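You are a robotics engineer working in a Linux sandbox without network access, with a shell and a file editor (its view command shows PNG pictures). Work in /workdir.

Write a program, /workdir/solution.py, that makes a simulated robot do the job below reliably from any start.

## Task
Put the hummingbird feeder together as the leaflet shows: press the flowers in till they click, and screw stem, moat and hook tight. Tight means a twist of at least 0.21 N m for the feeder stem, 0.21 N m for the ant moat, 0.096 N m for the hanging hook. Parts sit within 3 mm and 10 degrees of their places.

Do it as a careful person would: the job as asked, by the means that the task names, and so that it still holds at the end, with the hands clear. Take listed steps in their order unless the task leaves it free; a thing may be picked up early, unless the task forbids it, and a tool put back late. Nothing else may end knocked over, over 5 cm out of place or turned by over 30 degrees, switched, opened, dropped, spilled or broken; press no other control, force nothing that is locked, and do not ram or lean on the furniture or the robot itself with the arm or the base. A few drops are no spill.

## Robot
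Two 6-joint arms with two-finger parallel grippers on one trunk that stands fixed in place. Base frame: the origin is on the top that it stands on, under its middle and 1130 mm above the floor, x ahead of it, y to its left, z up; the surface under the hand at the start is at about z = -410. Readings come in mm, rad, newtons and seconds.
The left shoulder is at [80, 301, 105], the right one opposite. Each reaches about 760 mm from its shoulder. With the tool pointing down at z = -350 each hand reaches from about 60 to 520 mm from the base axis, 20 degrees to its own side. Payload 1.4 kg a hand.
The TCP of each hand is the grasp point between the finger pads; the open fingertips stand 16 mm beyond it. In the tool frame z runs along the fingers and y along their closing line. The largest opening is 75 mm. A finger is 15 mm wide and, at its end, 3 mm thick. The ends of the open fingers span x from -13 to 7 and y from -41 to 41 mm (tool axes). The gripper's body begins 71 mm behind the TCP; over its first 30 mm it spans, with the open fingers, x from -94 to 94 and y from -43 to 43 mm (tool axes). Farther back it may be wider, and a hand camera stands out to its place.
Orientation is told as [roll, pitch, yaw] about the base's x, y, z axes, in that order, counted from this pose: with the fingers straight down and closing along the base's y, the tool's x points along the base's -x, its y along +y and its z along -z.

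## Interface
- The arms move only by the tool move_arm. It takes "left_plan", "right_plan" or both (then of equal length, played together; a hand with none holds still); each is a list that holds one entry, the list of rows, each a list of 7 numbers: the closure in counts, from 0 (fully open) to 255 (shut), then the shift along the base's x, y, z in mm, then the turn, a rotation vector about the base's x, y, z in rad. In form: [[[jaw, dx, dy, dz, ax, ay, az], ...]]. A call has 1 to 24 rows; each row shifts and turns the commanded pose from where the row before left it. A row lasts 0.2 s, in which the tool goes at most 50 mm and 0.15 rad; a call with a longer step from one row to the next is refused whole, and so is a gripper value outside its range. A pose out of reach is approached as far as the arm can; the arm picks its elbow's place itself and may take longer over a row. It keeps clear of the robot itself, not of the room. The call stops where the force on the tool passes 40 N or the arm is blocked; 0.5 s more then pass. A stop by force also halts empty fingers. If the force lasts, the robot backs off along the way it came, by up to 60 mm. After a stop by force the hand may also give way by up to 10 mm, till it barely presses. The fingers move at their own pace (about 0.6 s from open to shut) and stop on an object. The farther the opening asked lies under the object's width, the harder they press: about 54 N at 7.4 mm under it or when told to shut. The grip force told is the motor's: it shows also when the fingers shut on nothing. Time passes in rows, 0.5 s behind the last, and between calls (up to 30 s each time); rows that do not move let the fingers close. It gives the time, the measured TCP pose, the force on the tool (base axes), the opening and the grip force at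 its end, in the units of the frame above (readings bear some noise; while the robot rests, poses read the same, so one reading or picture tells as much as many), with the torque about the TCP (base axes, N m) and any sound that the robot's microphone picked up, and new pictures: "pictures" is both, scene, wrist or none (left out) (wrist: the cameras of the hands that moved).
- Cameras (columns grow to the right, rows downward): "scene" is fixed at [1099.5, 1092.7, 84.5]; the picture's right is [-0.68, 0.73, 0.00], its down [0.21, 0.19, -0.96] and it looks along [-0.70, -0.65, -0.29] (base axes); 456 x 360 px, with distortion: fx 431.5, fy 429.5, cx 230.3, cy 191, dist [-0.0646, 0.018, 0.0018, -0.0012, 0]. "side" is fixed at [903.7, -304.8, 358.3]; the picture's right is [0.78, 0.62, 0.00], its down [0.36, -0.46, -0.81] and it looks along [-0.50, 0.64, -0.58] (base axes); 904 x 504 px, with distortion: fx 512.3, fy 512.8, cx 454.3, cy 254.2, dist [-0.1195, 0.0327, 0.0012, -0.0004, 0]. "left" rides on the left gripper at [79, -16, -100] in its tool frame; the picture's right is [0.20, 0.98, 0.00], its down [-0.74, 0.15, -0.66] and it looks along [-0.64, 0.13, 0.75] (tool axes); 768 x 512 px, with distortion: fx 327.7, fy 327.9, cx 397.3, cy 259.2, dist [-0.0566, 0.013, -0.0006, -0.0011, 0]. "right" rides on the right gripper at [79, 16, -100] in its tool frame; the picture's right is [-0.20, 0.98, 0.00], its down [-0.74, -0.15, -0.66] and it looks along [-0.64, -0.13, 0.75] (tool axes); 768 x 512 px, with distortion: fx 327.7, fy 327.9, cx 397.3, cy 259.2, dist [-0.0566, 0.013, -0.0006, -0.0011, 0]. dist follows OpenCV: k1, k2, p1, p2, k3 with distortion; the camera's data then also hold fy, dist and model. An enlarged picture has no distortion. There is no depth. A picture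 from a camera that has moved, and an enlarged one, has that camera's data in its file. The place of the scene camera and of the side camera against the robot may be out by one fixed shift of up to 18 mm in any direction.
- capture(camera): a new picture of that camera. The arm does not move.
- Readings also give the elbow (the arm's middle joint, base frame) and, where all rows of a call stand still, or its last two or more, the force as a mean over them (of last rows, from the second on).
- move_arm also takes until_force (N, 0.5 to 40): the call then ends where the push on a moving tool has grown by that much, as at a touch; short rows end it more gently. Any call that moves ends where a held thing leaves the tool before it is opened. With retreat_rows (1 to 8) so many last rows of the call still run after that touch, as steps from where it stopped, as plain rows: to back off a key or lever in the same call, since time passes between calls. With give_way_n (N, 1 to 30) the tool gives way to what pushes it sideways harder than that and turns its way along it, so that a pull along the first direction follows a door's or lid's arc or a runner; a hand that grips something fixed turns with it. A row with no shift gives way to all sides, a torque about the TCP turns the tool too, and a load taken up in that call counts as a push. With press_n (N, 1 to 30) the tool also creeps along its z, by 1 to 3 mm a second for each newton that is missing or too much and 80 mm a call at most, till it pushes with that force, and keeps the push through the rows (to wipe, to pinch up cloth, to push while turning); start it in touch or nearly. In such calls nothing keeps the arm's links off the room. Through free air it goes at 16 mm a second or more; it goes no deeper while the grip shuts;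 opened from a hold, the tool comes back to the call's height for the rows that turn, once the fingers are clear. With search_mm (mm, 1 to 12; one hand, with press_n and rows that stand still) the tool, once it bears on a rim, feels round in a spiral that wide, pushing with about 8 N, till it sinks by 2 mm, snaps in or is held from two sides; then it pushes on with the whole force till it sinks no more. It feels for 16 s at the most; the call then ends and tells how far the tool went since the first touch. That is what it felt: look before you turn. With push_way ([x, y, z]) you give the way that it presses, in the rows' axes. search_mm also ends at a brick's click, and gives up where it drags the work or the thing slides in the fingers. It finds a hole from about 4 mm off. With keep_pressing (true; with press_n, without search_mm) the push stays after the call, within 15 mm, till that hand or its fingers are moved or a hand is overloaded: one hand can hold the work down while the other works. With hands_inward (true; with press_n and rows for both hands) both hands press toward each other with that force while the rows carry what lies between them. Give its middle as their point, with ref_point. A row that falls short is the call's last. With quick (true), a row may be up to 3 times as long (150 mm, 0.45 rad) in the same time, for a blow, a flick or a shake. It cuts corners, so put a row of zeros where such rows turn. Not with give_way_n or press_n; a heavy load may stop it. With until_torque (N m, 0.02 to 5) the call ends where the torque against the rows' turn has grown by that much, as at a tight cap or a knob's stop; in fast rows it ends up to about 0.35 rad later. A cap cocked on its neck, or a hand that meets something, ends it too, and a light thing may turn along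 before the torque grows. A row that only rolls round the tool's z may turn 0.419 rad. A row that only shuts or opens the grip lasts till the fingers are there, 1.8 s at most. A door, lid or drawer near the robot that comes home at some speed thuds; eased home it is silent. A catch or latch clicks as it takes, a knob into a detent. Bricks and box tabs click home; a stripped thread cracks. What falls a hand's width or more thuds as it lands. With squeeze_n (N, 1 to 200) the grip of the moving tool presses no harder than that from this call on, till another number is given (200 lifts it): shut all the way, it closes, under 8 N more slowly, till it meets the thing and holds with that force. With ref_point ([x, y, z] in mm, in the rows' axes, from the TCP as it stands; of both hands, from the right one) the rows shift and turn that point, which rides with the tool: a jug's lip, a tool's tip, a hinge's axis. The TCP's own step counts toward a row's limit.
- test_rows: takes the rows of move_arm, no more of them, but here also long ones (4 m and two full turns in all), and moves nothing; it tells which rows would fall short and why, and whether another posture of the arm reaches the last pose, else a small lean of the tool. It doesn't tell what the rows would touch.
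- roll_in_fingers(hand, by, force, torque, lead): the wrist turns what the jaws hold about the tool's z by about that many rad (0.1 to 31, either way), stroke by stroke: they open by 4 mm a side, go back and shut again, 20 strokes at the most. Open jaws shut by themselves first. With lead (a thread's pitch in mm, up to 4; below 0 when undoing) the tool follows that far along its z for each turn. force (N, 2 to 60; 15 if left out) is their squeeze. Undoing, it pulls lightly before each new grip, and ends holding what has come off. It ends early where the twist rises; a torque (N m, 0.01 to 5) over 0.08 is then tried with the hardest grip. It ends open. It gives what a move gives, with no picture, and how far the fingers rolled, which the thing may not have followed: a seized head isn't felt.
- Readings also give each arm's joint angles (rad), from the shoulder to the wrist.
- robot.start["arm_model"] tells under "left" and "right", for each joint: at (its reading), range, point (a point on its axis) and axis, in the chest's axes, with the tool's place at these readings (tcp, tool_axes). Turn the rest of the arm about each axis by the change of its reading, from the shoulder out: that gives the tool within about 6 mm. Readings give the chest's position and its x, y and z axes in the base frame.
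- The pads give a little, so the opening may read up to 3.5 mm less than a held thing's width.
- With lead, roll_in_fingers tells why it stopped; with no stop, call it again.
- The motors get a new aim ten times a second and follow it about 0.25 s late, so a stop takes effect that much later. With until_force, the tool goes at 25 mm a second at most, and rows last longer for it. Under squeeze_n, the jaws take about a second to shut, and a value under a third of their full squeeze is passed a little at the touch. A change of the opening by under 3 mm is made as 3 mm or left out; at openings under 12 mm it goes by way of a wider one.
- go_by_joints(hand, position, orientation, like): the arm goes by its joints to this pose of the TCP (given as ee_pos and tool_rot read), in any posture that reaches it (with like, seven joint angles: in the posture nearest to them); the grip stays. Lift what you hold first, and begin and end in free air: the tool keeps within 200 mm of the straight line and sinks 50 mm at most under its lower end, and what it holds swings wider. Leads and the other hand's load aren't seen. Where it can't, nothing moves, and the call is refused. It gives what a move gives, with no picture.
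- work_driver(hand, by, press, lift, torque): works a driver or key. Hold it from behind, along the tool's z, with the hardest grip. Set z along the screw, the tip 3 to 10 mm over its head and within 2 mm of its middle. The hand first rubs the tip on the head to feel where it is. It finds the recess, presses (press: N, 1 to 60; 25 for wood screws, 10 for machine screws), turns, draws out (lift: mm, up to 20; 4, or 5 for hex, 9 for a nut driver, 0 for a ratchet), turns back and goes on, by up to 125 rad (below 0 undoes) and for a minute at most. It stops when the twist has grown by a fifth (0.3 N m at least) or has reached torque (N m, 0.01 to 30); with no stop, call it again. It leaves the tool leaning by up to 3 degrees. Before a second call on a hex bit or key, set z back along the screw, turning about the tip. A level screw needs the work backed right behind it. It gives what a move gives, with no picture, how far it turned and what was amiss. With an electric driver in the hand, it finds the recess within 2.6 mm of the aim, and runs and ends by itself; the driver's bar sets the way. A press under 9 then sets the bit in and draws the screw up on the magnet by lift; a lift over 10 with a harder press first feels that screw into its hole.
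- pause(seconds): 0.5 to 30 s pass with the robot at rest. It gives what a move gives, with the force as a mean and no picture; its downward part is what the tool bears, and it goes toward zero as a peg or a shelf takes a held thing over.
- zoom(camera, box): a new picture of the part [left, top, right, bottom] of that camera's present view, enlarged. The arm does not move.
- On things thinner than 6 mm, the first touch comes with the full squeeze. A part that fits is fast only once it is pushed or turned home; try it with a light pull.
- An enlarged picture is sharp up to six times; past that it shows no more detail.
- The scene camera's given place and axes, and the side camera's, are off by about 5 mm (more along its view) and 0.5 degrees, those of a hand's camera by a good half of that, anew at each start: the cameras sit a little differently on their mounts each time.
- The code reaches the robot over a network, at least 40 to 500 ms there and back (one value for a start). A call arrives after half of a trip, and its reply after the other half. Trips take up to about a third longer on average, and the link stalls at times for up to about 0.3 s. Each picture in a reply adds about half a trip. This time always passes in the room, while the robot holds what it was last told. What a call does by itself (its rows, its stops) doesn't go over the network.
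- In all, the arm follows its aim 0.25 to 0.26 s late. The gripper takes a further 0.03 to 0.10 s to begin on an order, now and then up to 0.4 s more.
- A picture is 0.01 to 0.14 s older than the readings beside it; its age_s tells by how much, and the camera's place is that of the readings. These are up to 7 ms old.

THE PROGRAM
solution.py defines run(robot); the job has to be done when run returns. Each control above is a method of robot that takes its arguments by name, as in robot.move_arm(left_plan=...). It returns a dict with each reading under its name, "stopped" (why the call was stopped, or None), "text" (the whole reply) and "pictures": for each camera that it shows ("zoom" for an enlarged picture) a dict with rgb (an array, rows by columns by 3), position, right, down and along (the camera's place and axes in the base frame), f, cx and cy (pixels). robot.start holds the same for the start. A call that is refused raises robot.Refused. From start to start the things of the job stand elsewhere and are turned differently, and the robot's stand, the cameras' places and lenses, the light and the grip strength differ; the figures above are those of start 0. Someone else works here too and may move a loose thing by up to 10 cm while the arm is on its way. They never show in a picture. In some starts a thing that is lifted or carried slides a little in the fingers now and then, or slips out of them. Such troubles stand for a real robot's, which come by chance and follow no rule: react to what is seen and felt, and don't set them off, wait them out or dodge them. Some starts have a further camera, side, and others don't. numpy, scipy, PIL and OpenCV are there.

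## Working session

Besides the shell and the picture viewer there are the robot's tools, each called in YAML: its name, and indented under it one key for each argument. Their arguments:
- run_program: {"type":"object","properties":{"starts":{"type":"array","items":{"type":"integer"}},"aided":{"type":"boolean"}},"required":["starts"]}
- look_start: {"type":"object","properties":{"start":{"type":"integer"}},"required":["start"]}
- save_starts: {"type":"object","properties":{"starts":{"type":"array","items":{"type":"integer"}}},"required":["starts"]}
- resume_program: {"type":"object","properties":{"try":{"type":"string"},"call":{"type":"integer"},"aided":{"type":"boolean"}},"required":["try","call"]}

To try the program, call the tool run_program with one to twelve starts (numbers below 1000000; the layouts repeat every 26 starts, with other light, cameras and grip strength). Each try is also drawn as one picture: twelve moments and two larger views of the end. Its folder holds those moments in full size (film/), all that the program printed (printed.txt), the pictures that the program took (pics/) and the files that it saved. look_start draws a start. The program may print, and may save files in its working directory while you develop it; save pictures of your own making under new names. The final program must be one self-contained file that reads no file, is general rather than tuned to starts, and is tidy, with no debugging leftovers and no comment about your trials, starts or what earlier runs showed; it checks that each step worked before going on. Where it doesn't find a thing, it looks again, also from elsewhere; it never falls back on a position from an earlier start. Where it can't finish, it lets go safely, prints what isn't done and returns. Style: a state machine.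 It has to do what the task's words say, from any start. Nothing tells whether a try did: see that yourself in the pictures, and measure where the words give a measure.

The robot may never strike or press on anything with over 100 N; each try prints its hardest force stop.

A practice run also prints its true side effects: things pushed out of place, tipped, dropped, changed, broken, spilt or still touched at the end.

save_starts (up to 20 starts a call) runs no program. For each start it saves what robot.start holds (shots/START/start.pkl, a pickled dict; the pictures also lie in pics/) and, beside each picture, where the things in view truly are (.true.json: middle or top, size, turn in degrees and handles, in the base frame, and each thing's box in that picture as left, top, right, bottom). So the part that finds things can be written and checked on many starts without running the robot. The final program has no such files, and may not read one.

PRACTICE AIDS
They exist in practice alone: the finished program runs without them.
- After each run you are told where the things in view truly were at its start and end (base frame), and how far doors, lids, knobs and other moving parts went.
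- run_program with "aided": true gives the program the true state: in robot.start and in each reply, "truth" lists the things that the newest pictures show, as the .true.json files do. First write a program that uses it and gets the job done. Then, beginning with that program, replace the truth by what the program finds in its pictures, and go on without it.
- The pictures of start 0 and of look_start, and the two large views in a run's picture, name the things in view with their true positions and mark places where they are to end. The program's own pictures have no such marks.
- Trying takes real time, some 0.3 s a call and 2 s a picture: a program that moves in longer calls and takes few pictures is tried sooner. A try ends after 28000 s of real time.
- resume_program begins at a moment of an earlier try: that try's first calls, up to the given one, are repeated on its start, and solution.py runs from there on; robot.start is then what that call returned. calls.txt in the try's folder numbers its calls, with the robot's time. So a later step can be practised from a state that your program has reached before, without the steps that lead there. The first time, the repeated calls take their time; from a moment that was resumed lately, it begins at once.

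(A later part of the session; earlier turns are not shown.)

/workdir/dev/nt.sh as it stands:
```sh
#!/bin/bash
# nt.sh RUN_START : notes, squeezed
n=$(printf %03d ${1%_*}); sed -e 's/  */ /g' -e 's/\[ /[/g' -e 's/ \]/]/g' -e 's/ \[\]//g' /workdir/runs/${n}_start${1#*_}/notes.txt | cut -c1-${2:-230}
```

run_program:
  starts: [220,222,240,243,245,246,249,253,255,256,261,265]
  aided: true

```text
start 220: the program ran to its end; ended at 1934 s after 990 calls; force stops 0; side effects: none; picture: runs/031_start220/film.png
truly, at the start (base frame, mm): nectar dish middle [315.0, 332.0, -379.0], turned 92.0 degrees; perch ring middle [289.0, 139.0, -404.0], turned 95.0 degrees; insect guard middle [479.0, 132.0, -402.0], turned 74.0 degrees; feeder cover middle [305.0, 503.0, -398.0], turned 83.0 degrees; sun shade middle [372.0, 689.0, -393.0], turned 107.0 degrees; flower port middle [456.0, 454.0, -394.0], turned 59.0 degrees; flower port middle [474.0, 485.0, -394.0], turned 59.0 degrees; flower port middle [493.0, 516.0, -394.0], turned 59.0 degrees; flower port middle [422.0, 475.0, -394.0], turned 59.0 degrees; flower port middle [440.0, 506.0, -394.0], turned 59.0 degrees; flower port middle [459.0, 537.0, -394.0], turned 59.0 degrees; feeder stem middle [535.0, 285.0, -361.0], turned 91.0 degrees; ant moat middle [499.0, -13.0, -390.0], turned 59.0 degrees; hanging hook middle [424.0, 309.0, -381.0], turned 70.0 degrees
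truly, at the end (base frame, mm): nectar dish middle [338.0, 334.0, -379.0], turned 84.0 degrees; perch ring middle [337.0, 335.0, -386.0], turned 137.0 degrees; insect guard middle [338.0, 334.0, -392.0], turned 93.0 degrees; feeder cover middle [338.0, 334.0, -370.0], turned 43.0 degrees; sun shade middle [337.0, 334.0, -288.0], turned 50.0 degrees; flower port middle [329.0, 373.0, -370.0], turned 23.0 degrees; flower port middle [309.0, 306.0, -370.0], turned 10.0 degrees; flower port middle [347.0, 295.0, -370.0], turned 57.0 degrees; flower port middle [376.0, 322.0, -370.0], turned 12.0 degrees; flower port middle [367.0, 361.0, -370.0], turned 21.0 degrees; flower port middle [299.0, 345.0, -370.0], turned 56.0 degrees; feeder stem middle [338.0, 334.0, -310.0], turned -29.0 degrees; ant moat middle [338.0, 334.0, -252.0], turned 150.0 degrees; hanging hook middle [424.0, 309.0, -381.0], turned 70.0 degrees; flower holder middle [453.0, 492.0, -403.0], turned 61.0 degrees; leaflet middle [32.0, 417.0, -277.0], turned 96.0 degrees
Not done: hook (the hand cannot get at the hook).

start 222: the program ran to its end; ended at 2600 s after 1454 calls; force stops 0; side effects: none; picture: runs/031_start222/film.png
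truly, at the start (base frame, mm): nectar dish middle [343.0, 363.0, -379.0], turned 76.0 degrees; perch ring middle [275.0, 43.0, -404.0], turned 83.0 degrees; insect guard middle [474.0, 121.0, -402.0], turned 91.0 degrees; feeder cover middle [293.0, 535.0, -398.0], turned 94.0 degrees; sun shade middle [365.0, 710.0, -393.0], turned 80.0 degrees; flower port middle [483.0, 501.0, -394.0], turned 103.0 degrees; flower port middle [475.0, 536.0, -394.0], turned 103.0 degrees; flower port middle [467.0, 571.0, -394.0], turned 103.0 degrees; flower port middle [444.0, 492.0, -394.0], turned 103.0 degrees; flower port middle [436.0, 527.0, -394.0], turned 103.0 degrees; flower port middle [428.0, 562.0, -394.0], turned 103.0 degrees; feeder stem middle [365.0, 246.0, -361.0], turned 122.0 degrees; ant moat middle [439.0, -29.0, -390.0], turned 86.0 degrees; hanging hook middle [533.0, 392.0, -381.0], turned 124.0 degrees
truly, at the end (base frame, mm): nectar dish middle [377.0, 364.0, -379.0], turned 72.0 degrees; perch ring middle [376.0, 364.0, -386.0], turned 133.0 degrees; insect guard middle [377.0, 364.0, -392.0], turned -133.0 degrees; feeder cover middle [377.0, 364.0, -370.0], turned 58.0 degrees; sun shade middle [377.0, 365.0, -288.0], turned 29.0 degrees; flower port middle [356.0, 330.0, -370.0], turned 55.0 degrees; flower port middle [337.0, 365.0, -370.0], turned 134.0 degrees; flower port middle [358.0, 399.0, -370.0], turned 66.0 degrees; flower port middle [398.0, 397.0, -370.0], turned 117.0 degrees; flower port middle [417.0, 362.0, -370.0], turned 130.0 degrees; flower port middle [395.0, 328.0, -370.0], turned 58.0 degrees; feeder stem middle [377.0, 364.0, -310.0], turned 122.0 degrees; ant moat middle [377.0, 364.0, -252.0], turned -173.0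 degrees; hanging hook middle [377.0, 364.0, -213.0], turned -175.0 degrees; leaflet middle [66.0, 414.0, -277.0], turned 91.0 degrees
The feeder is put together.

start 240: the program ran to its end; ended at 2254 s after 1154 calls; force stops 0; side effects: none; picture: runs/031_start240/film.png
truly, at the start (base frame, mm): nectar dish middle [369.0, 357.0, -379.0], turned 74.0 degrees; perch ring middle [262.0, 116.0, -404.0], turned 85.0 degrees; insect guard middle [505.0, 161.0, -402.0], turned 84.0 degrees; feeder cover middle [286.0, 524.0, -398.0], turned 93.0 degrees; sun shade middle [452.0, 697.0, -393.0], turned 93.0 degrees; flower port middle [498.0, 496.0, -394.0], turned 108.0 degrees; flower port middle [487.0, 530.0, -394.0], turned 108.0 degrees; flower port middle [475.0, 564.0, -394.0], turned 108.0 degrees; flower port middle [460.0, 484.0, -394.0], turned 108.0 degrees; flower port middle [449.0, 518.0, -394.0], turned 108.0 degrees; flower port middle [437.0, 552.0, -394.0], turned 108.0 degrees; feeder stem middle [531.0, 256.0, -361.0], turned 64.0 degrees; ant moat middle [422.0, 16.0, -390.0], turned 110.0 degrees; hanging hook middle [549.0, 351.0, -381.0], turned 72.0 degrees
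truly, at the end (base frame, mm): nectar dish middle [377.0, 357.0, -379.0], turned 64.0 degrees; perch ring middle [378.0, 357.0, -386.0], turned -177.0 degrees; insect guard middle [377.0, 358.0, -392.0], turned 101.0 degrees; feeder cover middle [377.0, 358.0, -370.0], turned 45.0 degrees; sun shade middle [377.0, 358.0, -288.0], turned 44.0 degrees; flower port middle [349.0, 329.0, -370.0], turned 99.0 degrees; flower port middle [338.0, 368.0, -370.0], turned 122.0 degrees; flower port middle [366.0, 396.0, -370.0], turned 57.0 degrees; flower port middle [405.0, 386.0, -370.0], turned 106.0 degrees; flower port middle [416.0, 347.0, -370.0], turned 117.0 degrees; flower port middle [387.0, 319.0, -370.0], turned 130.0 degrees; feeder stem middle [377.0, 357.0, -310.0], turned 129.0 degrees; ant moat middle [377.0, 357.0, -252.0], turned -126.0 degrees; hanging hook middle [378.0, 357.0, -213.0], turned 0.0 degrees; leaflet middle [83.0, 449.0, -277.0], turned 92.0 degrees
The feeder is put together.

start 243: the program ran to its end; ended at 1540 s after 893 calls; force stops 0; side effects: none; picture: runs/031_start243/film.png
truly, at the start (base frame, mm): nectar dish middle [344.0, 354.0, -379.0], turned 103.0 degrees; perch ring middle [289.0, 81.0, -404.0], turned 89.0 degrees; insect guard middle [495.0, 175.0, -402.0], turned 106.0 degrees; feeder cover middle [272.0, 530.0, -398.0], turned 80.0 degrees; sun shade middle [361.0, 735.0, -393.0], turned 122.0 degrees; flower port middle [432.0, 482.0, -394.0], turned 68.0 degrees; flower port middle [445.0, 515.0, -394.0], turned 68.0 degrees; flower port middle [458.0, 549.0, -394.0], turned 68.0 degrees; flower port middle [394.0, 497.0, -394.0], turned 68.0 degrees; flower port middle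 [408.0, 530.0, -394.0], turned 68.0 degrees; flower port middle [421.0, 564.0, -394.0], turned 68.0 degrees; feeder stem middle [478.0, 314.0, -361.0], turned 99.0 degrees; ant moat middle [478.0, 13.0, -390.0], turned 102.0 degrees; hanging hook middle [519.0, 365.0, -381.0], turned 111.0 degrees
truly, at the end (base frame, mm): nectar dish middle [353.0, 359.0, -379.0], turned 96.0 degrees; perch ring middle [353.0, 359.0, -386.0], turned 124.0 degrees; insect guard middle [353.0, 359.0, -392.0], turned -130.0 degrees; feeder cover middle [353.0, 359.0, -370.0], turned 36.0 degrees; sun shade middle [353.0, 359.0, -288.0], turned 69.0 degrees; flower port middle [316.0, 375.0, -370.0], turned 24.0 degrees; flower port middle [320.0, 335.0, -370.0], turned 16.0 degrees; flower port middle [357.0, 319.0, -370.0], turned 47.0 degrees; flower port middle [389.0, 343.0, -370.0], turned 14.0 degrees; flower port middle [385.0, 383.0, -370.0], turned 25.0 degrees; flower port middle [348.0, 399.0, -370.0], turned 65.0 degrees; feeder stem middle [353.0, 359.0, -310.0], turned 85.0 degrees; ant moat middle [353.0, 359.0, -252.0], turned 52.0 degrees; hanging hook middle [458.0, 385.0, -403.0], turned -88.0 degrees; flower holder middle [425.0, 520.0, -403.0], turned 68.0 degrees; leaflet middle [66.0, 341.0, -277.0], turned 86.0 degrees
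Not done: hook (the hand cannot get at the hook).

start 245: the program ran to its end; ended at 1540 s after 759 calls; force stops 0; side effects: feeder stem on the floor; picture: runs/031_start245/film.png
truly, at the start (base frame, mm): nectar dish middle [369.0, 307.0, -379.0], turned 100.0 degrees; perch ring middle [289.0, 75.0, -404.0], turned 108.0 degrees; insect guard middle [505.0, 115.0, -402.0], turned 77.0 degrees; feeder cover middle [255.0, 490.0, -398.0], turned 85.0 degrees; sun shade middle [359.0, 714.0, -393.0], turned 109.0 degrees; flower port middle [454.0, 510.0, -394.0], turned 108.0 degrees; flower port middle [444.0, 544.0, -394.0], turned 108.0 degrees; flower port middle [433.0, 579.0, -394.0], turned 108.0 degrees; flower port middle [416.0, 498.0, -394.0], turned 108.0 degrees; flower port middle [405.0, 532.0, -394.0], turned 108.0 degrees; flower port middle [394.0, 566.0, -394.0], turned 108.0 degrees; feeder stem middle [540.0, 376.0, -361.0], turned 118.0 degrees; ant moat middle [476.0, -4.0, -390.0], turned 56.0 degrees; hanging hook middle [372.0, 417.0, -381.0], turned 113.0 degrees
truly, at the end (base frame, mm): nectar dish middle [359.0, 307.0, -379.0], turned 101.0 degrees; perch ring middle [358.0, 307.0, -386.0], turned 146.0 degrees; insect guard middle [359.0, 307.0, -392.0], turned 104.0 degrees; feeder cover middle [358.0, 307.0, -370.0], turned 42.0 degrees; sun shade middle [359.0, 714.0, -393.0], turned 109.0 degrees; flower port middle [367.0, 268.0, -370.0], turned 97.0 degrees; flower port middle [329.0, 280.0, -370.0], turned 60.0 degrees; flower port middle [320.0, 319.0, -370.0], turned 128.0 degrees; flower port middle [350.0, 346.0, -370.0], turned 98.0 degrees; flower port middle [388.0, 334.0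, -370.0], turned 131.0 degrees; flower port middle [396.0, 295.0, -370.0], turned 125.0 degrees; feeder stem middle [311.0, 313.0, -1118.0], turned 104.0 degrees; ant moat middle [476.0, -4.0, -390.0], turned 56.0 degrees; hanging hook middle [372.0, 417.0, -381.0], turned 113.0 degrees; flower holder middle [417.0, 533.0, -403.0], turned 109.0 degrees; leaflet middle [64.0, 504.0, -277.0], turned 93.0 degrees
Not done: stem, shade, moat, hook (the stem is not in sight).

start 246: the program ran to its end; ended at 2357 s after 1165 calls; force stops 0; side effects: none; picture: runs/031_start246/film.png
truly, at the start (base frame, mm): nectar dish middle [315.0, 332.0, -379.0], turned 92.0 degrees; perch ring middle [289.0, 139.0, -404.0], turned 95.0 degrees; insect guard middle [479.0, 132.0, -402.0], turned 74.0 degrees; feeder cover middle [305.0, 503.0, -398.0], turned 83.0 degrees; sun shade middle [372.0, 689.0, -393.0], turned 107.0 degrees; flower port middle [456.0, 454.0, -394.0], turned 59.0 degrees; flower port middle [474.0, 485.0, -394.0], turned 59.0 degrees; flower port middle [493.0, 516.0, -394.0], turned 59.0 degrees; flower port middle [422.0, 475.0, -394.0], turned 59.0 degrees; flower port middle [440.0, 506.0, -394.0], turned 59.0 degrees; flower port middle [459.0, 537.0, -394.0], turned 59.0 degrees; feeder stem middle [535.0, 285.0, -361.0], turned 91.0 degrees; ant moat middle [499.0, -13.0, -390.0], turned 59.0 degrees; hanging hook middle [424.0, 309.0, -381.0], turned 70.0 degrees
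truly, at the end (base frame, mm): nectar dish middle [333.0, 335.0, -379.0], turned 88.0 degrees; perch ring middle [332.0, 335.0, -386.0], turned 135.0 degrees; insect guard middle [333.0, 335.0, -392.0], turned 97.0 degrees; feeder cover middle [332.0, 335.0, -370.0], turned 45.0 degrees; sun shade middle [333.0, 335.0, -288.0], turned 58.0 degrees; flower port middle [322.0, 374.0, -370.0], turned 26.0 degrees; flower port middle [304.0, 307.0, -370.0], turned 11.0 degrees; flower port middle [343.0, 296.0, -370.0], turned 62.0 degrees; flower port middle [371.0, 325.0, -370.0], turned 15.0 degrees; flower port middle [361.0, 363.0, -370.0], turned 22.0 degrees; flower port middle [294.0, 345.0, -370.0], turned 52.0 degrees; feeder stem middle [333.0, 335.0, -310.0], turned -24.0 degrees; ant moat middle [333.0, 335.0, -252.0], turned 75.0 degrees; hanging hook middle [424.0, 309.0, -381.0], turned 70.0 degrees; flower holder middle [456.0, 494.0, -403.0], turned 60.0 degrees; leaflet middle [32.0, 417.0, -277.0], turned 96.0 degrees
Not done: hook (the hook is not in sight).

start 249: the program ran to its end; ended at 2006 s after 1031 calls; force stops 0; side effects: none; picture: runs/031_start249/film.png
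truly, at the start (base frame, mm): nectar dish middle [341.0, 325.0, -379.0], turned 108.0 degrees; perch ring middle [306.0, 98.0, -404.0], turned 78.0 degrees; insect guard middle [495.0, 154.0, -402.0], turned 91.0 degrees; feeder cover middle [314.0, 493.0, -398.0], turned 85.0 degrees; sun shade middle [320.0, 730.0, -393.0], turned 99.0 degrees; flower port middle [467.0, 462.0, -394.0], turned 84.0 degrees; flower port middle [471.0, 497.0, -394.0], turned 84.0 degrees; flower port middle [475.0, 533.0, -394.0], turned 84.0 degrees; flower port middle [427.0, 466.0, -394.0], turned 84.0 degrees; flower port middle [431.0, 502.0, -394.0], turned 84.0 degrees; flower port middle [435.0, 538.0, -394.0], turned 84.0 degrees; feeder stem middle [550.0, 372.0, -361.0], turned 73.0 degrees; ant moat middle [469.0, 28.0, -390.0], turned 94.0 degrees; hanging hook middle [473.0, 372.0, -381.0], turned 85.0 degrees
truly, at the end (base frame, mm): nectar dish middle [341.0, 336.0, -379.0], turned 93.0 degrees; perch ring middle [342.0, 336.0, -386.0], turned 106.0 degrees; insect guard middle [341.0, 336.0, -392.0], turned 100.0 degrees; feeder cover middle [341.0, 336.0, -370.0], turned 38.0 degrees; sun shade middle [341.0, 336.0, -288.0], turned 31.0 degrees; flower port middle [335.0, 376.0, -370.0], turned 17.0 degrees; flower port middle [304.0, 351.0, -370.0], turned 48.0 degrees; flower port middle [309.0, 311.0, -370.0], turned 54.0 degrees; flower port middle [347.0, 297.0, -369.0], turned 98.0 degrees; flower port middle [378.0, 321.0, -370.0], turned 45.0 degrees; flower port middle [372.0, 361.0, -370.0], turned 50.0 degrees; feeder stem middle [341.0, 336.0, -310.0], turned -64.0 degrees; ant moat middle [341.0, 336.0, -252.0], turned 103.0 degrees; hanging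 hook middle [341.0, 336.0, -213.0], turned 174.0 degrees; leaflet middle [60.0, 355.0, -277.0], turned 95.0 degrees
The feeder is put together.

start 253: the program ran to its end; ended at 2710 s after 1484 calls; force stops 0; side effects: none; picture: runs/031_start253/film.png
truly, at the start (base frame, mm): nectar dish middle [369.0, 334.0, -379.0], turned 68.0 degrees; perch ring middle [263.0, 118.0, -404.0], turned 94.0 degrees; insect guard middle [496.0, 149.0, -402.0], turned 86.0 degrees; feeder cover middle [303.0, 512.0, -398.0], turned 85.0 degrees; sun shade middle [325.0, 729.0, -393.0], turned 80.0 degrees; flower port middle [466.0, 471.0, -394.0], turned 93.0 degrees; flower port middle [464.0, 507.0, -394.0], turned 93.0 degrees; flower port middle [463.0, 543.0, -394.0], turned 93.0 degrees; flower port middle [426.0, 469.0, -394.0], turned 93.0 degrees; flower port middle [424.0, 505.0, -394.0], turned 93.0 degrees; flower port middle [423.0, 541.0, -394.0], turned 93.0 degrees; feeder stem middle [510.0, 308.0, -361.0], turned 112.0 degrees; ant moat middle [520.0, 31.0, -390.0], turned 121.0 degrees; hanging hook middle [492.0, 405.0, -381.0], turned 99.0 degrees
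truly, at the end (base frame, mm): nectar dish middle [411.0, 332.0, -379.0], turned 74.0 degrees; perch ring middle [410.0, 331.0, -386.0], turned 119.0 degrees; insect guard middle [410.0, 331.0, -392.0], turned 116.0 degrees; feeder cover middle [411.0, 331.0, -370.0], turned 55.0 degrees; sun shade middle [411.0, 331.0, -288.0], turned 33.0 degrees; flower port middle [427.0, 295.0, -370.0], turned 107.0 degrees; flower port middle [388.0, 299.0, -370.0], turned 74.0 degrees; flower port middle [371.0, 335.0, -370.0], turned 66.0 degrees; flower port middle [394.0, 368.0, -370.0], turned 73.0 degrees; flower port middle [434.0, 364.0, -370.0], turned 69.0 degrees; flower port middle [450.0, 328.0, -370.0], turned 62.0 degrees; feeder stem middle [411.0, 332.0, -310.0], turned 111.0 degrees; ant moat middle [411.0, 332.0, -252.0], turned 155.0 degrees; hanging hook middle [508.0, 344.0, -403.0], turned -4.0 degrees; flower holder middle [441.0, 504.0, -403.0], turned 93.0 degrees
Not done: hook (the hand cannot get at the hook).

start 255: the program ran to its end; ended at 1847 s after 1026 calls; force stops 0; side effects: none; picture: runs/031_start255/film.png
truly, at the start (base frame, mm): nectar dish middle [345.0, 356.0, -379.0], turned 64.0 degrees; perch ring middle [315.0, 130.0, -404.0], turned 93.0 degrees; insect guard middle [506.0, 145.0, -402.0], turned 100.0 degrees; feeder cover middle [260.0, 551.0, -398.0], turned 88.0 degrees; sun shade middle [393.0, 725.0, -393.0], turned 69.0 degrees; flower port middle [490.0, 490.0, -394.0], turned 73.0 degrees; flower port middle [500.0, 525.0, -394.0], turned 73.0 degrees; flower port middle [511.0, 559.0, -394.0], turned 73.0 degrees; flower port middle [452.0, 502.0, -394.0], turned 73.0 degrees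; flower port middle [462.0, 536.0, -394.0], turned 73.0 degrees; flower port middle [473.0, 571.0, -394.0], turned 73.0 degrees; feeder stem middle [545.0, 272.0, -361.0], turned 92.0 degrees; ant moat middle [356.0, -25.0, -390.0], turned 52.0 degrees; hanging hook middle [547.0, 320.0, -381.0], turned 107.0 degrees
truly, at the end (base frame, mm): nectar dish middle [343.0, 350.0, -379.0], turned 50.0 degrees; perch ring middle [344.0, 350.0, -386.0], turned -153.0 degrees; insect guard middle [343.0, 350.0, -392.0], turned -137.0 degrees; feeder cover middle [343.0, 350.0, -370.0], turned 35.0 degrees; sun shade middle [344.0, 350.0, -288.0], turned 11.0 degrees; flower port middle [307.0, 367.0, -370.0], turned 18.0 degrees; flower port middle [310.0, 327.0, -370.0], turned 9.0 degrees; flower port middle [347.0, 310.0, -370.0], turned 41.0 degrees; flower port middle [379.0, 333.0, -370.0], turned 50.0 degrees; flower port middle [376.0, 373.0, -370.0], turned 55.0 degrees; flower port middle [340.0, 390.0, -370.0], turned 58.0 degrees; feeder stem middle [343.0, 350.0, -310.0], turned -13.0 degrees; ant moat middle [343.0, 350.0, -252.0], turned 80.0 degrees; hanging hook middle [343.0, 350.0, -213.0], turned -177.0 degrees
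The feeder is put together.

start 256: the program ran to its end; ended at 2054 s after 1077 calls; force stops 0; side effects: none; picture: runs/031_start256/film.png
truly, at the start (base frame, mm): nectar dish middle [382.0, 335.0, -379.0], turned 107.0 degrees; perch ring middle [311.0, 39.0, -404.0], turned 89.0 degrees; insect guard middle [483.0, 153.0, -402.0], turned 98.0 degrees; feeder cover middle [288.0, 533.0, -398.0], turned 84.0 degrees; sun shade middle [310.0, 727.0, -393.0], turned 126.0 degrees; flower port middle [517.0, 469.0, -394.0], turned 102.0 degrees; flower port middle [510.0, 505.0, -394.0], turned 102.0 degrees; flower port middle [502.0, 540.0, -394.0], turned 102.0 degrees; flower port middle [478.0, 461.0, -394.0], turned 102.0 degrees; flower port middle [470.0, 496.0, -394.0], turned 102.0 degrees; flower port middle [463.0, 532.0, -394.0], turned 102.0 degrees; feeder stem middle [549.0, 366.0, -361.0], turned 60.0 degrees; ant moat middle [459.0, 16.0, -390.0], turned 112.0 degrees; hanging hook middle [498.0, 306.0, -381.0], turned 120.0 degrees
truly, at the end (base frame, mm): nectar dish middle [379.0, 352.0, -379.0], turned 93.0 degrees; perch ring middle [379.0, 352.0, -386.0], turned 103.0 degrees; insect guard middle [379.0, 352.0, -392.0], turned 36.0 degrees; feeder cover middle [379.0, 352.0, -370.0], turned 30.0 degrees; sun shade middle [379.0, 352.0, -288.0], turned 53.0 degrees; flower port middle [344.0, 332.0, -370.0], turned 94.0 degrees; flower port middle [344.0, 372.0, -370.0], turned 120.0 degrees; flower port middle [379.0, 312.0, -370.0], turned -69.0 degrees; flower port middle [379.0, 392.0, -370.0], turned 91.0 degrees; flower port middle [413.0, 372.0, -370.0], turned 120.0 degrees; flower port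 middle [413.0, 332.0, -370.0], turned 115.0 degrees; feeder stem middle [379.0, 352.0, -310.0], turned 29.0 degrees; ant moat middle [379.0, 352.0, -252.0], turned 121.0 degrees; hanging hook middle [379.0, 352.0, -213.0], turned -179.0 degrees; leaflet middle [70.0, 367.0, -277.0], turned 88.0 degrees
The feeder is put together.

start 261: the program ran to its end; ended at 1821 s after 999 calls; force stops 0; side effects: none; picture: runs/031_start261/film.png
truly, at the start (base frame, mm): nectar dish middle [331.0, 313.0, -379.0], turned 88.0 degrees; perch ring middle [312.0, 88.0, -404.0], turned 92.0 degrees; insect guard middle [488.0, 125.0, -402.0], turned 91.0 degrees; feeder cover middle [284.0, 517.0, -398.0], turned 99.0 degrees; sun shade middle [460.0, 689.0, -393.0], turned 77.0 degrees; flower port middle [450.0, 458.0, -394.0], turned 99.0 degrees; flower port middle [444.0, 494.0, -394.0], turned 99.0 degrees; flower port middle [438.0, 529.0, -394.0], turned 99.0 degrees; flower port middle [410.0, 452.0, -394.0], turned 99.0 degrees; flower port middle [404.0, 487.0, -394.0], turned 99.0 degrees; flower port middle [398.0, 523.0, -394.0], turned 99.0 degrees; feeder stem middle [551.0, 284.0, -361.0], turned 57.0 degrees; ant moat middle [452.0, 2.0, -390.0], turned 75.0 degrees; hanging hook middle [516.0, 375.0, -381.0], turned 86.0 degrees
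truly, at the end (base frame, mm): nectar dish middle [343.0, 317.0, -379.0], turned 76.0 degrees; perch ring middle [343.0, 317.0, -386.0], turned 106.0 degrees; insect guard middle [343.0, 317.0, -392.0], turned -1.0 degrees; feeder cover middle [342.0, 317.0, -370.0], turned 43.0 degrees; sun shade middle [343.0, 316.0, -288.0], turned 24.0 degrees; flower port middle [313.0, 290.0, -370.0], turned 75.0 degrees; flower port middle [304.0, 329.0, -370.0], turned 45.0 degrees; flower port middle [333.0, 356.0, -370.0], turned 53.0 degrees; flower port middle [372.0, 344.0, -370.0], turned 101.0 degrees; flower port middle [380.0, 305.0, -370.0], turned 43.0 degrees; flower port middle [351.0, 278.0, -370.0], turned 123.0 degrees; feeder stem middle [343.0, 317.0, -310.0], turned -70.0 degrees; ant moat middle [343.0, 317.0, -252.0], turned 87.0 degrees; hanging hook middle [343.0, 317.0, -213.0], turned -6.0 degrees; leaflet middle [91.0, 304.0, -277.0], turned 89.0 degrees
The feeder is put together.

start 265: the program ran to its end; ended at 2005 s after 1028 calls; force stops 0; side effects: none; picture: runs/031_start265/film.png
truly, at the start (base frame, mm): nectar dish middle [345.0, 305.0, -379.0], turned 104.0 degrees; perch ring middle [290.0, 47.0, -404.0], turned 107.0 degrees; insect guard middle [492.0, 154.0, -402.0], turned 87.0 degrees; feeder cover middle [294.0, 485.0, -398.0], turned 90.0 degrees; sun shade middle [355.0, 690.0, -393.0], turned 112.0 degrees; flower port middle [499.0, 469.0, -394.0], turned 115.0 degrees; flower port middle [483.0, 501.0, -394.0], turned 115.0 degrees; flower port middle [468.0, 534.0, -394.0], turned 115.0 degrees; flower port middle [462.0, 452.0, -394.0], turned 115.0 degrees; flower port middle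 [447.0, 484.0, -394.0], turned 115.0 degrees; flower port middle [432.0, 517.0, -394.0], turned 115.0 degrees; feeder stem middle [498.0, 262.0, -361.0], turned 61.0 degrees; ant moat middle [520.0, 45.0, -390.0], turned 95.0 degrees; hanging hook middle [502.0, 327.0, -381.0], turned 129.0 degrees
truly, at the end (base frame, mm): nectar dish middle [337.0, 315.0, -379.0], turned 90.0 degrees; perch ring middle [337.0, 315.0, -386.0], turned 169.0 degrees; insect guard middle [337.0, 315.0, -392.0], turned 94.0 degrees; feeder cover middle [337.0, 315.0, -370.0], turned 37.0 degrees; sun shade middle [338.0, 315.0, -288.0], turned 43.0 degrees; flower port middle [342.0, 275.0, -370.0], turned 83.0 degrees; flower port middle [305.0, 291.0, -370.0], turned 103.0 degrees; flower port middle [300.0, 331.0, -370.0], turned 110.0 degrees; flower port middle [332.0, 355.0, -370.0], turned 85.0 degrees; flower port middle [369.0, 339.0, -370.0], turned 131.0 degrees; flower port middle [374.0, 299.0, -370.0], turned 111.0 degrees; feeder stem middle [337.0, 315.0, -310.0], turned 38.0 degrees; ant moat middle [337.0, 315.0, -252.0], turned 16.0 degrees; hanging hook middle [337.0, 315.0, -213.0], turned 169.0 degrees; leaflet middle [77.0, 415.0, -277.0], turned 99.0 degrees
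The feeder is put together.
```

```bash
cd /workdir/dev; for s in 220 222 240 243 245 246 249 253 255 256 261 265; do echo "--- $s"; ./nt.sh 31_$s 150 | grep -E "SETBACK|DROP|LOST|thud|crack|force on|tight after|Traceback" | uniq -c -f1 | head -14; done
```

```text
--- 220
      1 [531] tight after 3.03 idle 0.02
      1 [545] DROP shade 0
      1 [547] SETBACK the shade has slipped out of the fingers
      1 [548] LOST T(374 691 z0 y106 t0) [388.77 683.58 83.58]
      1 [927] tight after 3.07 idle 0.04
     15 [930] SETBACK the hand cannot get at the hook
--- 222
      1 [390] DROP flower 0
      1 [392] SETBACK the flower has slipped out of the fingers
      1 [393] LOST T(437 481 z13 y104 t180) [498.5 491.64 77.03]
      1 [494] SETBACK the flower is not where it was
      1 [737] tight after 3.04 idle 0.03
      1 [1099] tight after 3.06 idle 0.05
      1 [1450] tight after 6.01 idle 0.04
--- 240
      1 [576] tight after 3.03 idle 0.04
      1 [590] DROP shade 0
      1 [592] SETBACK the shade has slipped out of the fingers
      1 [593] LOST T(453 697 z0 y93 t0) [454.25 685.74 86.41]
      1 [876] tight after 3.06 idle 0.06
      1 [1150] tight after 6.02 idle 0.05
--- 243
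      1 [517] tight after 3.04 idle 0.04
      1 [781] tight after 3.05 idle 0.06
      1 [799] DROP hook 60
      1 [801] SETBACK the hook has slipped out of the fingers
      1 [802] LOST T(458 385 z-22 y-88 t100) [523.16 360.13 156.32]
     14 [825] SETBACK the hand cannot get at the hook
--- 245
      1 [412] DROP stem 60
      1 [413] ! ['heard: thud']
      1 [414] ! ['heard: thud, thud']
      1 [414] SETBACK the stem has slipped out of the fingers
      1 [415] LOST T(311 313 z-756 y104 t92) [529.21 375.04 179.08]
     14 [444] SETBACK the stem is not in sight
--- 246
      1 [530] tight after 3.04 idle 0.04
      1 [595] DROP moat 0
      1 [597] SETBACK the moat has slipped out of the fingers
      1 [598] LOST T(386 16 z0 y53 t0) [406.12 12.63 70.52]
      1 [627] SETBACK the moat is not where it was
      1 [833] tight after 3.04 idle 0.04
      1 [840] SETBACK the hook is not where it was
     14 [863] SETBACK the hook is not in sight
--- 249
      1 [156] DROP flower 30
      1 [158] SETBACK the flower has slipped out of the fingers
      1 [159] LOST T(465 460 z5 y83 t0) [418.74 457.95 105.51]
      1 [579] tight after 3.04 idle 0.06
      1 [790] tight after 3.06 idle 0.06
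      1 [1027] tight after 6.03 idle 0.05
--- 253
      1 [688] tight after 3.04 idle 0.04
      1 [1330] tight after 3.00 idle 0.03
      1 [1347] DROP hook 0
      1 [1349] SETBACK the hook has slipped out of the fingers
      1 [1350] LOST T(508 344 z-22 y-4 t100) [503.25 400.42 99.78]
      3 [1372] SETBACK the hook is not in sight
     11 [1440] SETBACK the hand cannot get at the hook
--- 255
      1 [54] SETBACK the ring is not where it was
      1 [436] DROP stem 30
      1 [438] SETBACK the stem has slipped out of the fingers
      1 [439] LOST T(547 272 z0 y92 t0) [538.36 265.12 149.06]
      1 [607] tight after 3.08 idle 0.06
      1 [782] tight after 3.07 idle 0.07
      1 [1022] tight after 6.02 idle 0.04
--- 256
      1 [287] DROP flower 60
      1 [288] ! ['heard: thud']
      1 [289] SETBACK the flower has slipped out of the fingers
      1 [290] LOST T(505 502 z5 y104 t0) [487.88 540.81 133.63]
      1 [626] tight after 3.03 idle 0.04
      1 [831] tight after 3.07 idle 0.06
      1 [1073] tight after 6.02 idle 0.05
--- 261
      1 [125] SETBACK the arm was stopped on its way
      1 [126] LOST T(282 516 z0 y96 t0) [288.27 510.35 72.47]
      1 [551] tight after 3.05 idle 0.04
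      1 [565] DROP shade 0
      1 [567] SETBACK the shade has slipped out of the fingers
      1 [568] LOST T(459 687 z0 y77 t0) [458.11 672.81 82.01]
      1 [758] tight after 3.05 idle 0.06
      1 [995] tight after 6.02 idle 0.05
--- 265
      1 [194] DROP flower 0
      1 [196] SETBACK the flower has slipped out of the fingers
      1 [197] LOST T(444 483 z5 y115 t0) [424.65 483.82 77.77]
      1 [582] tight after 3.05 idle 0.04
      1 [778] tight after 3.05 idle 0.06
      1 [1024] tight after 6.04 idle 0.05
```

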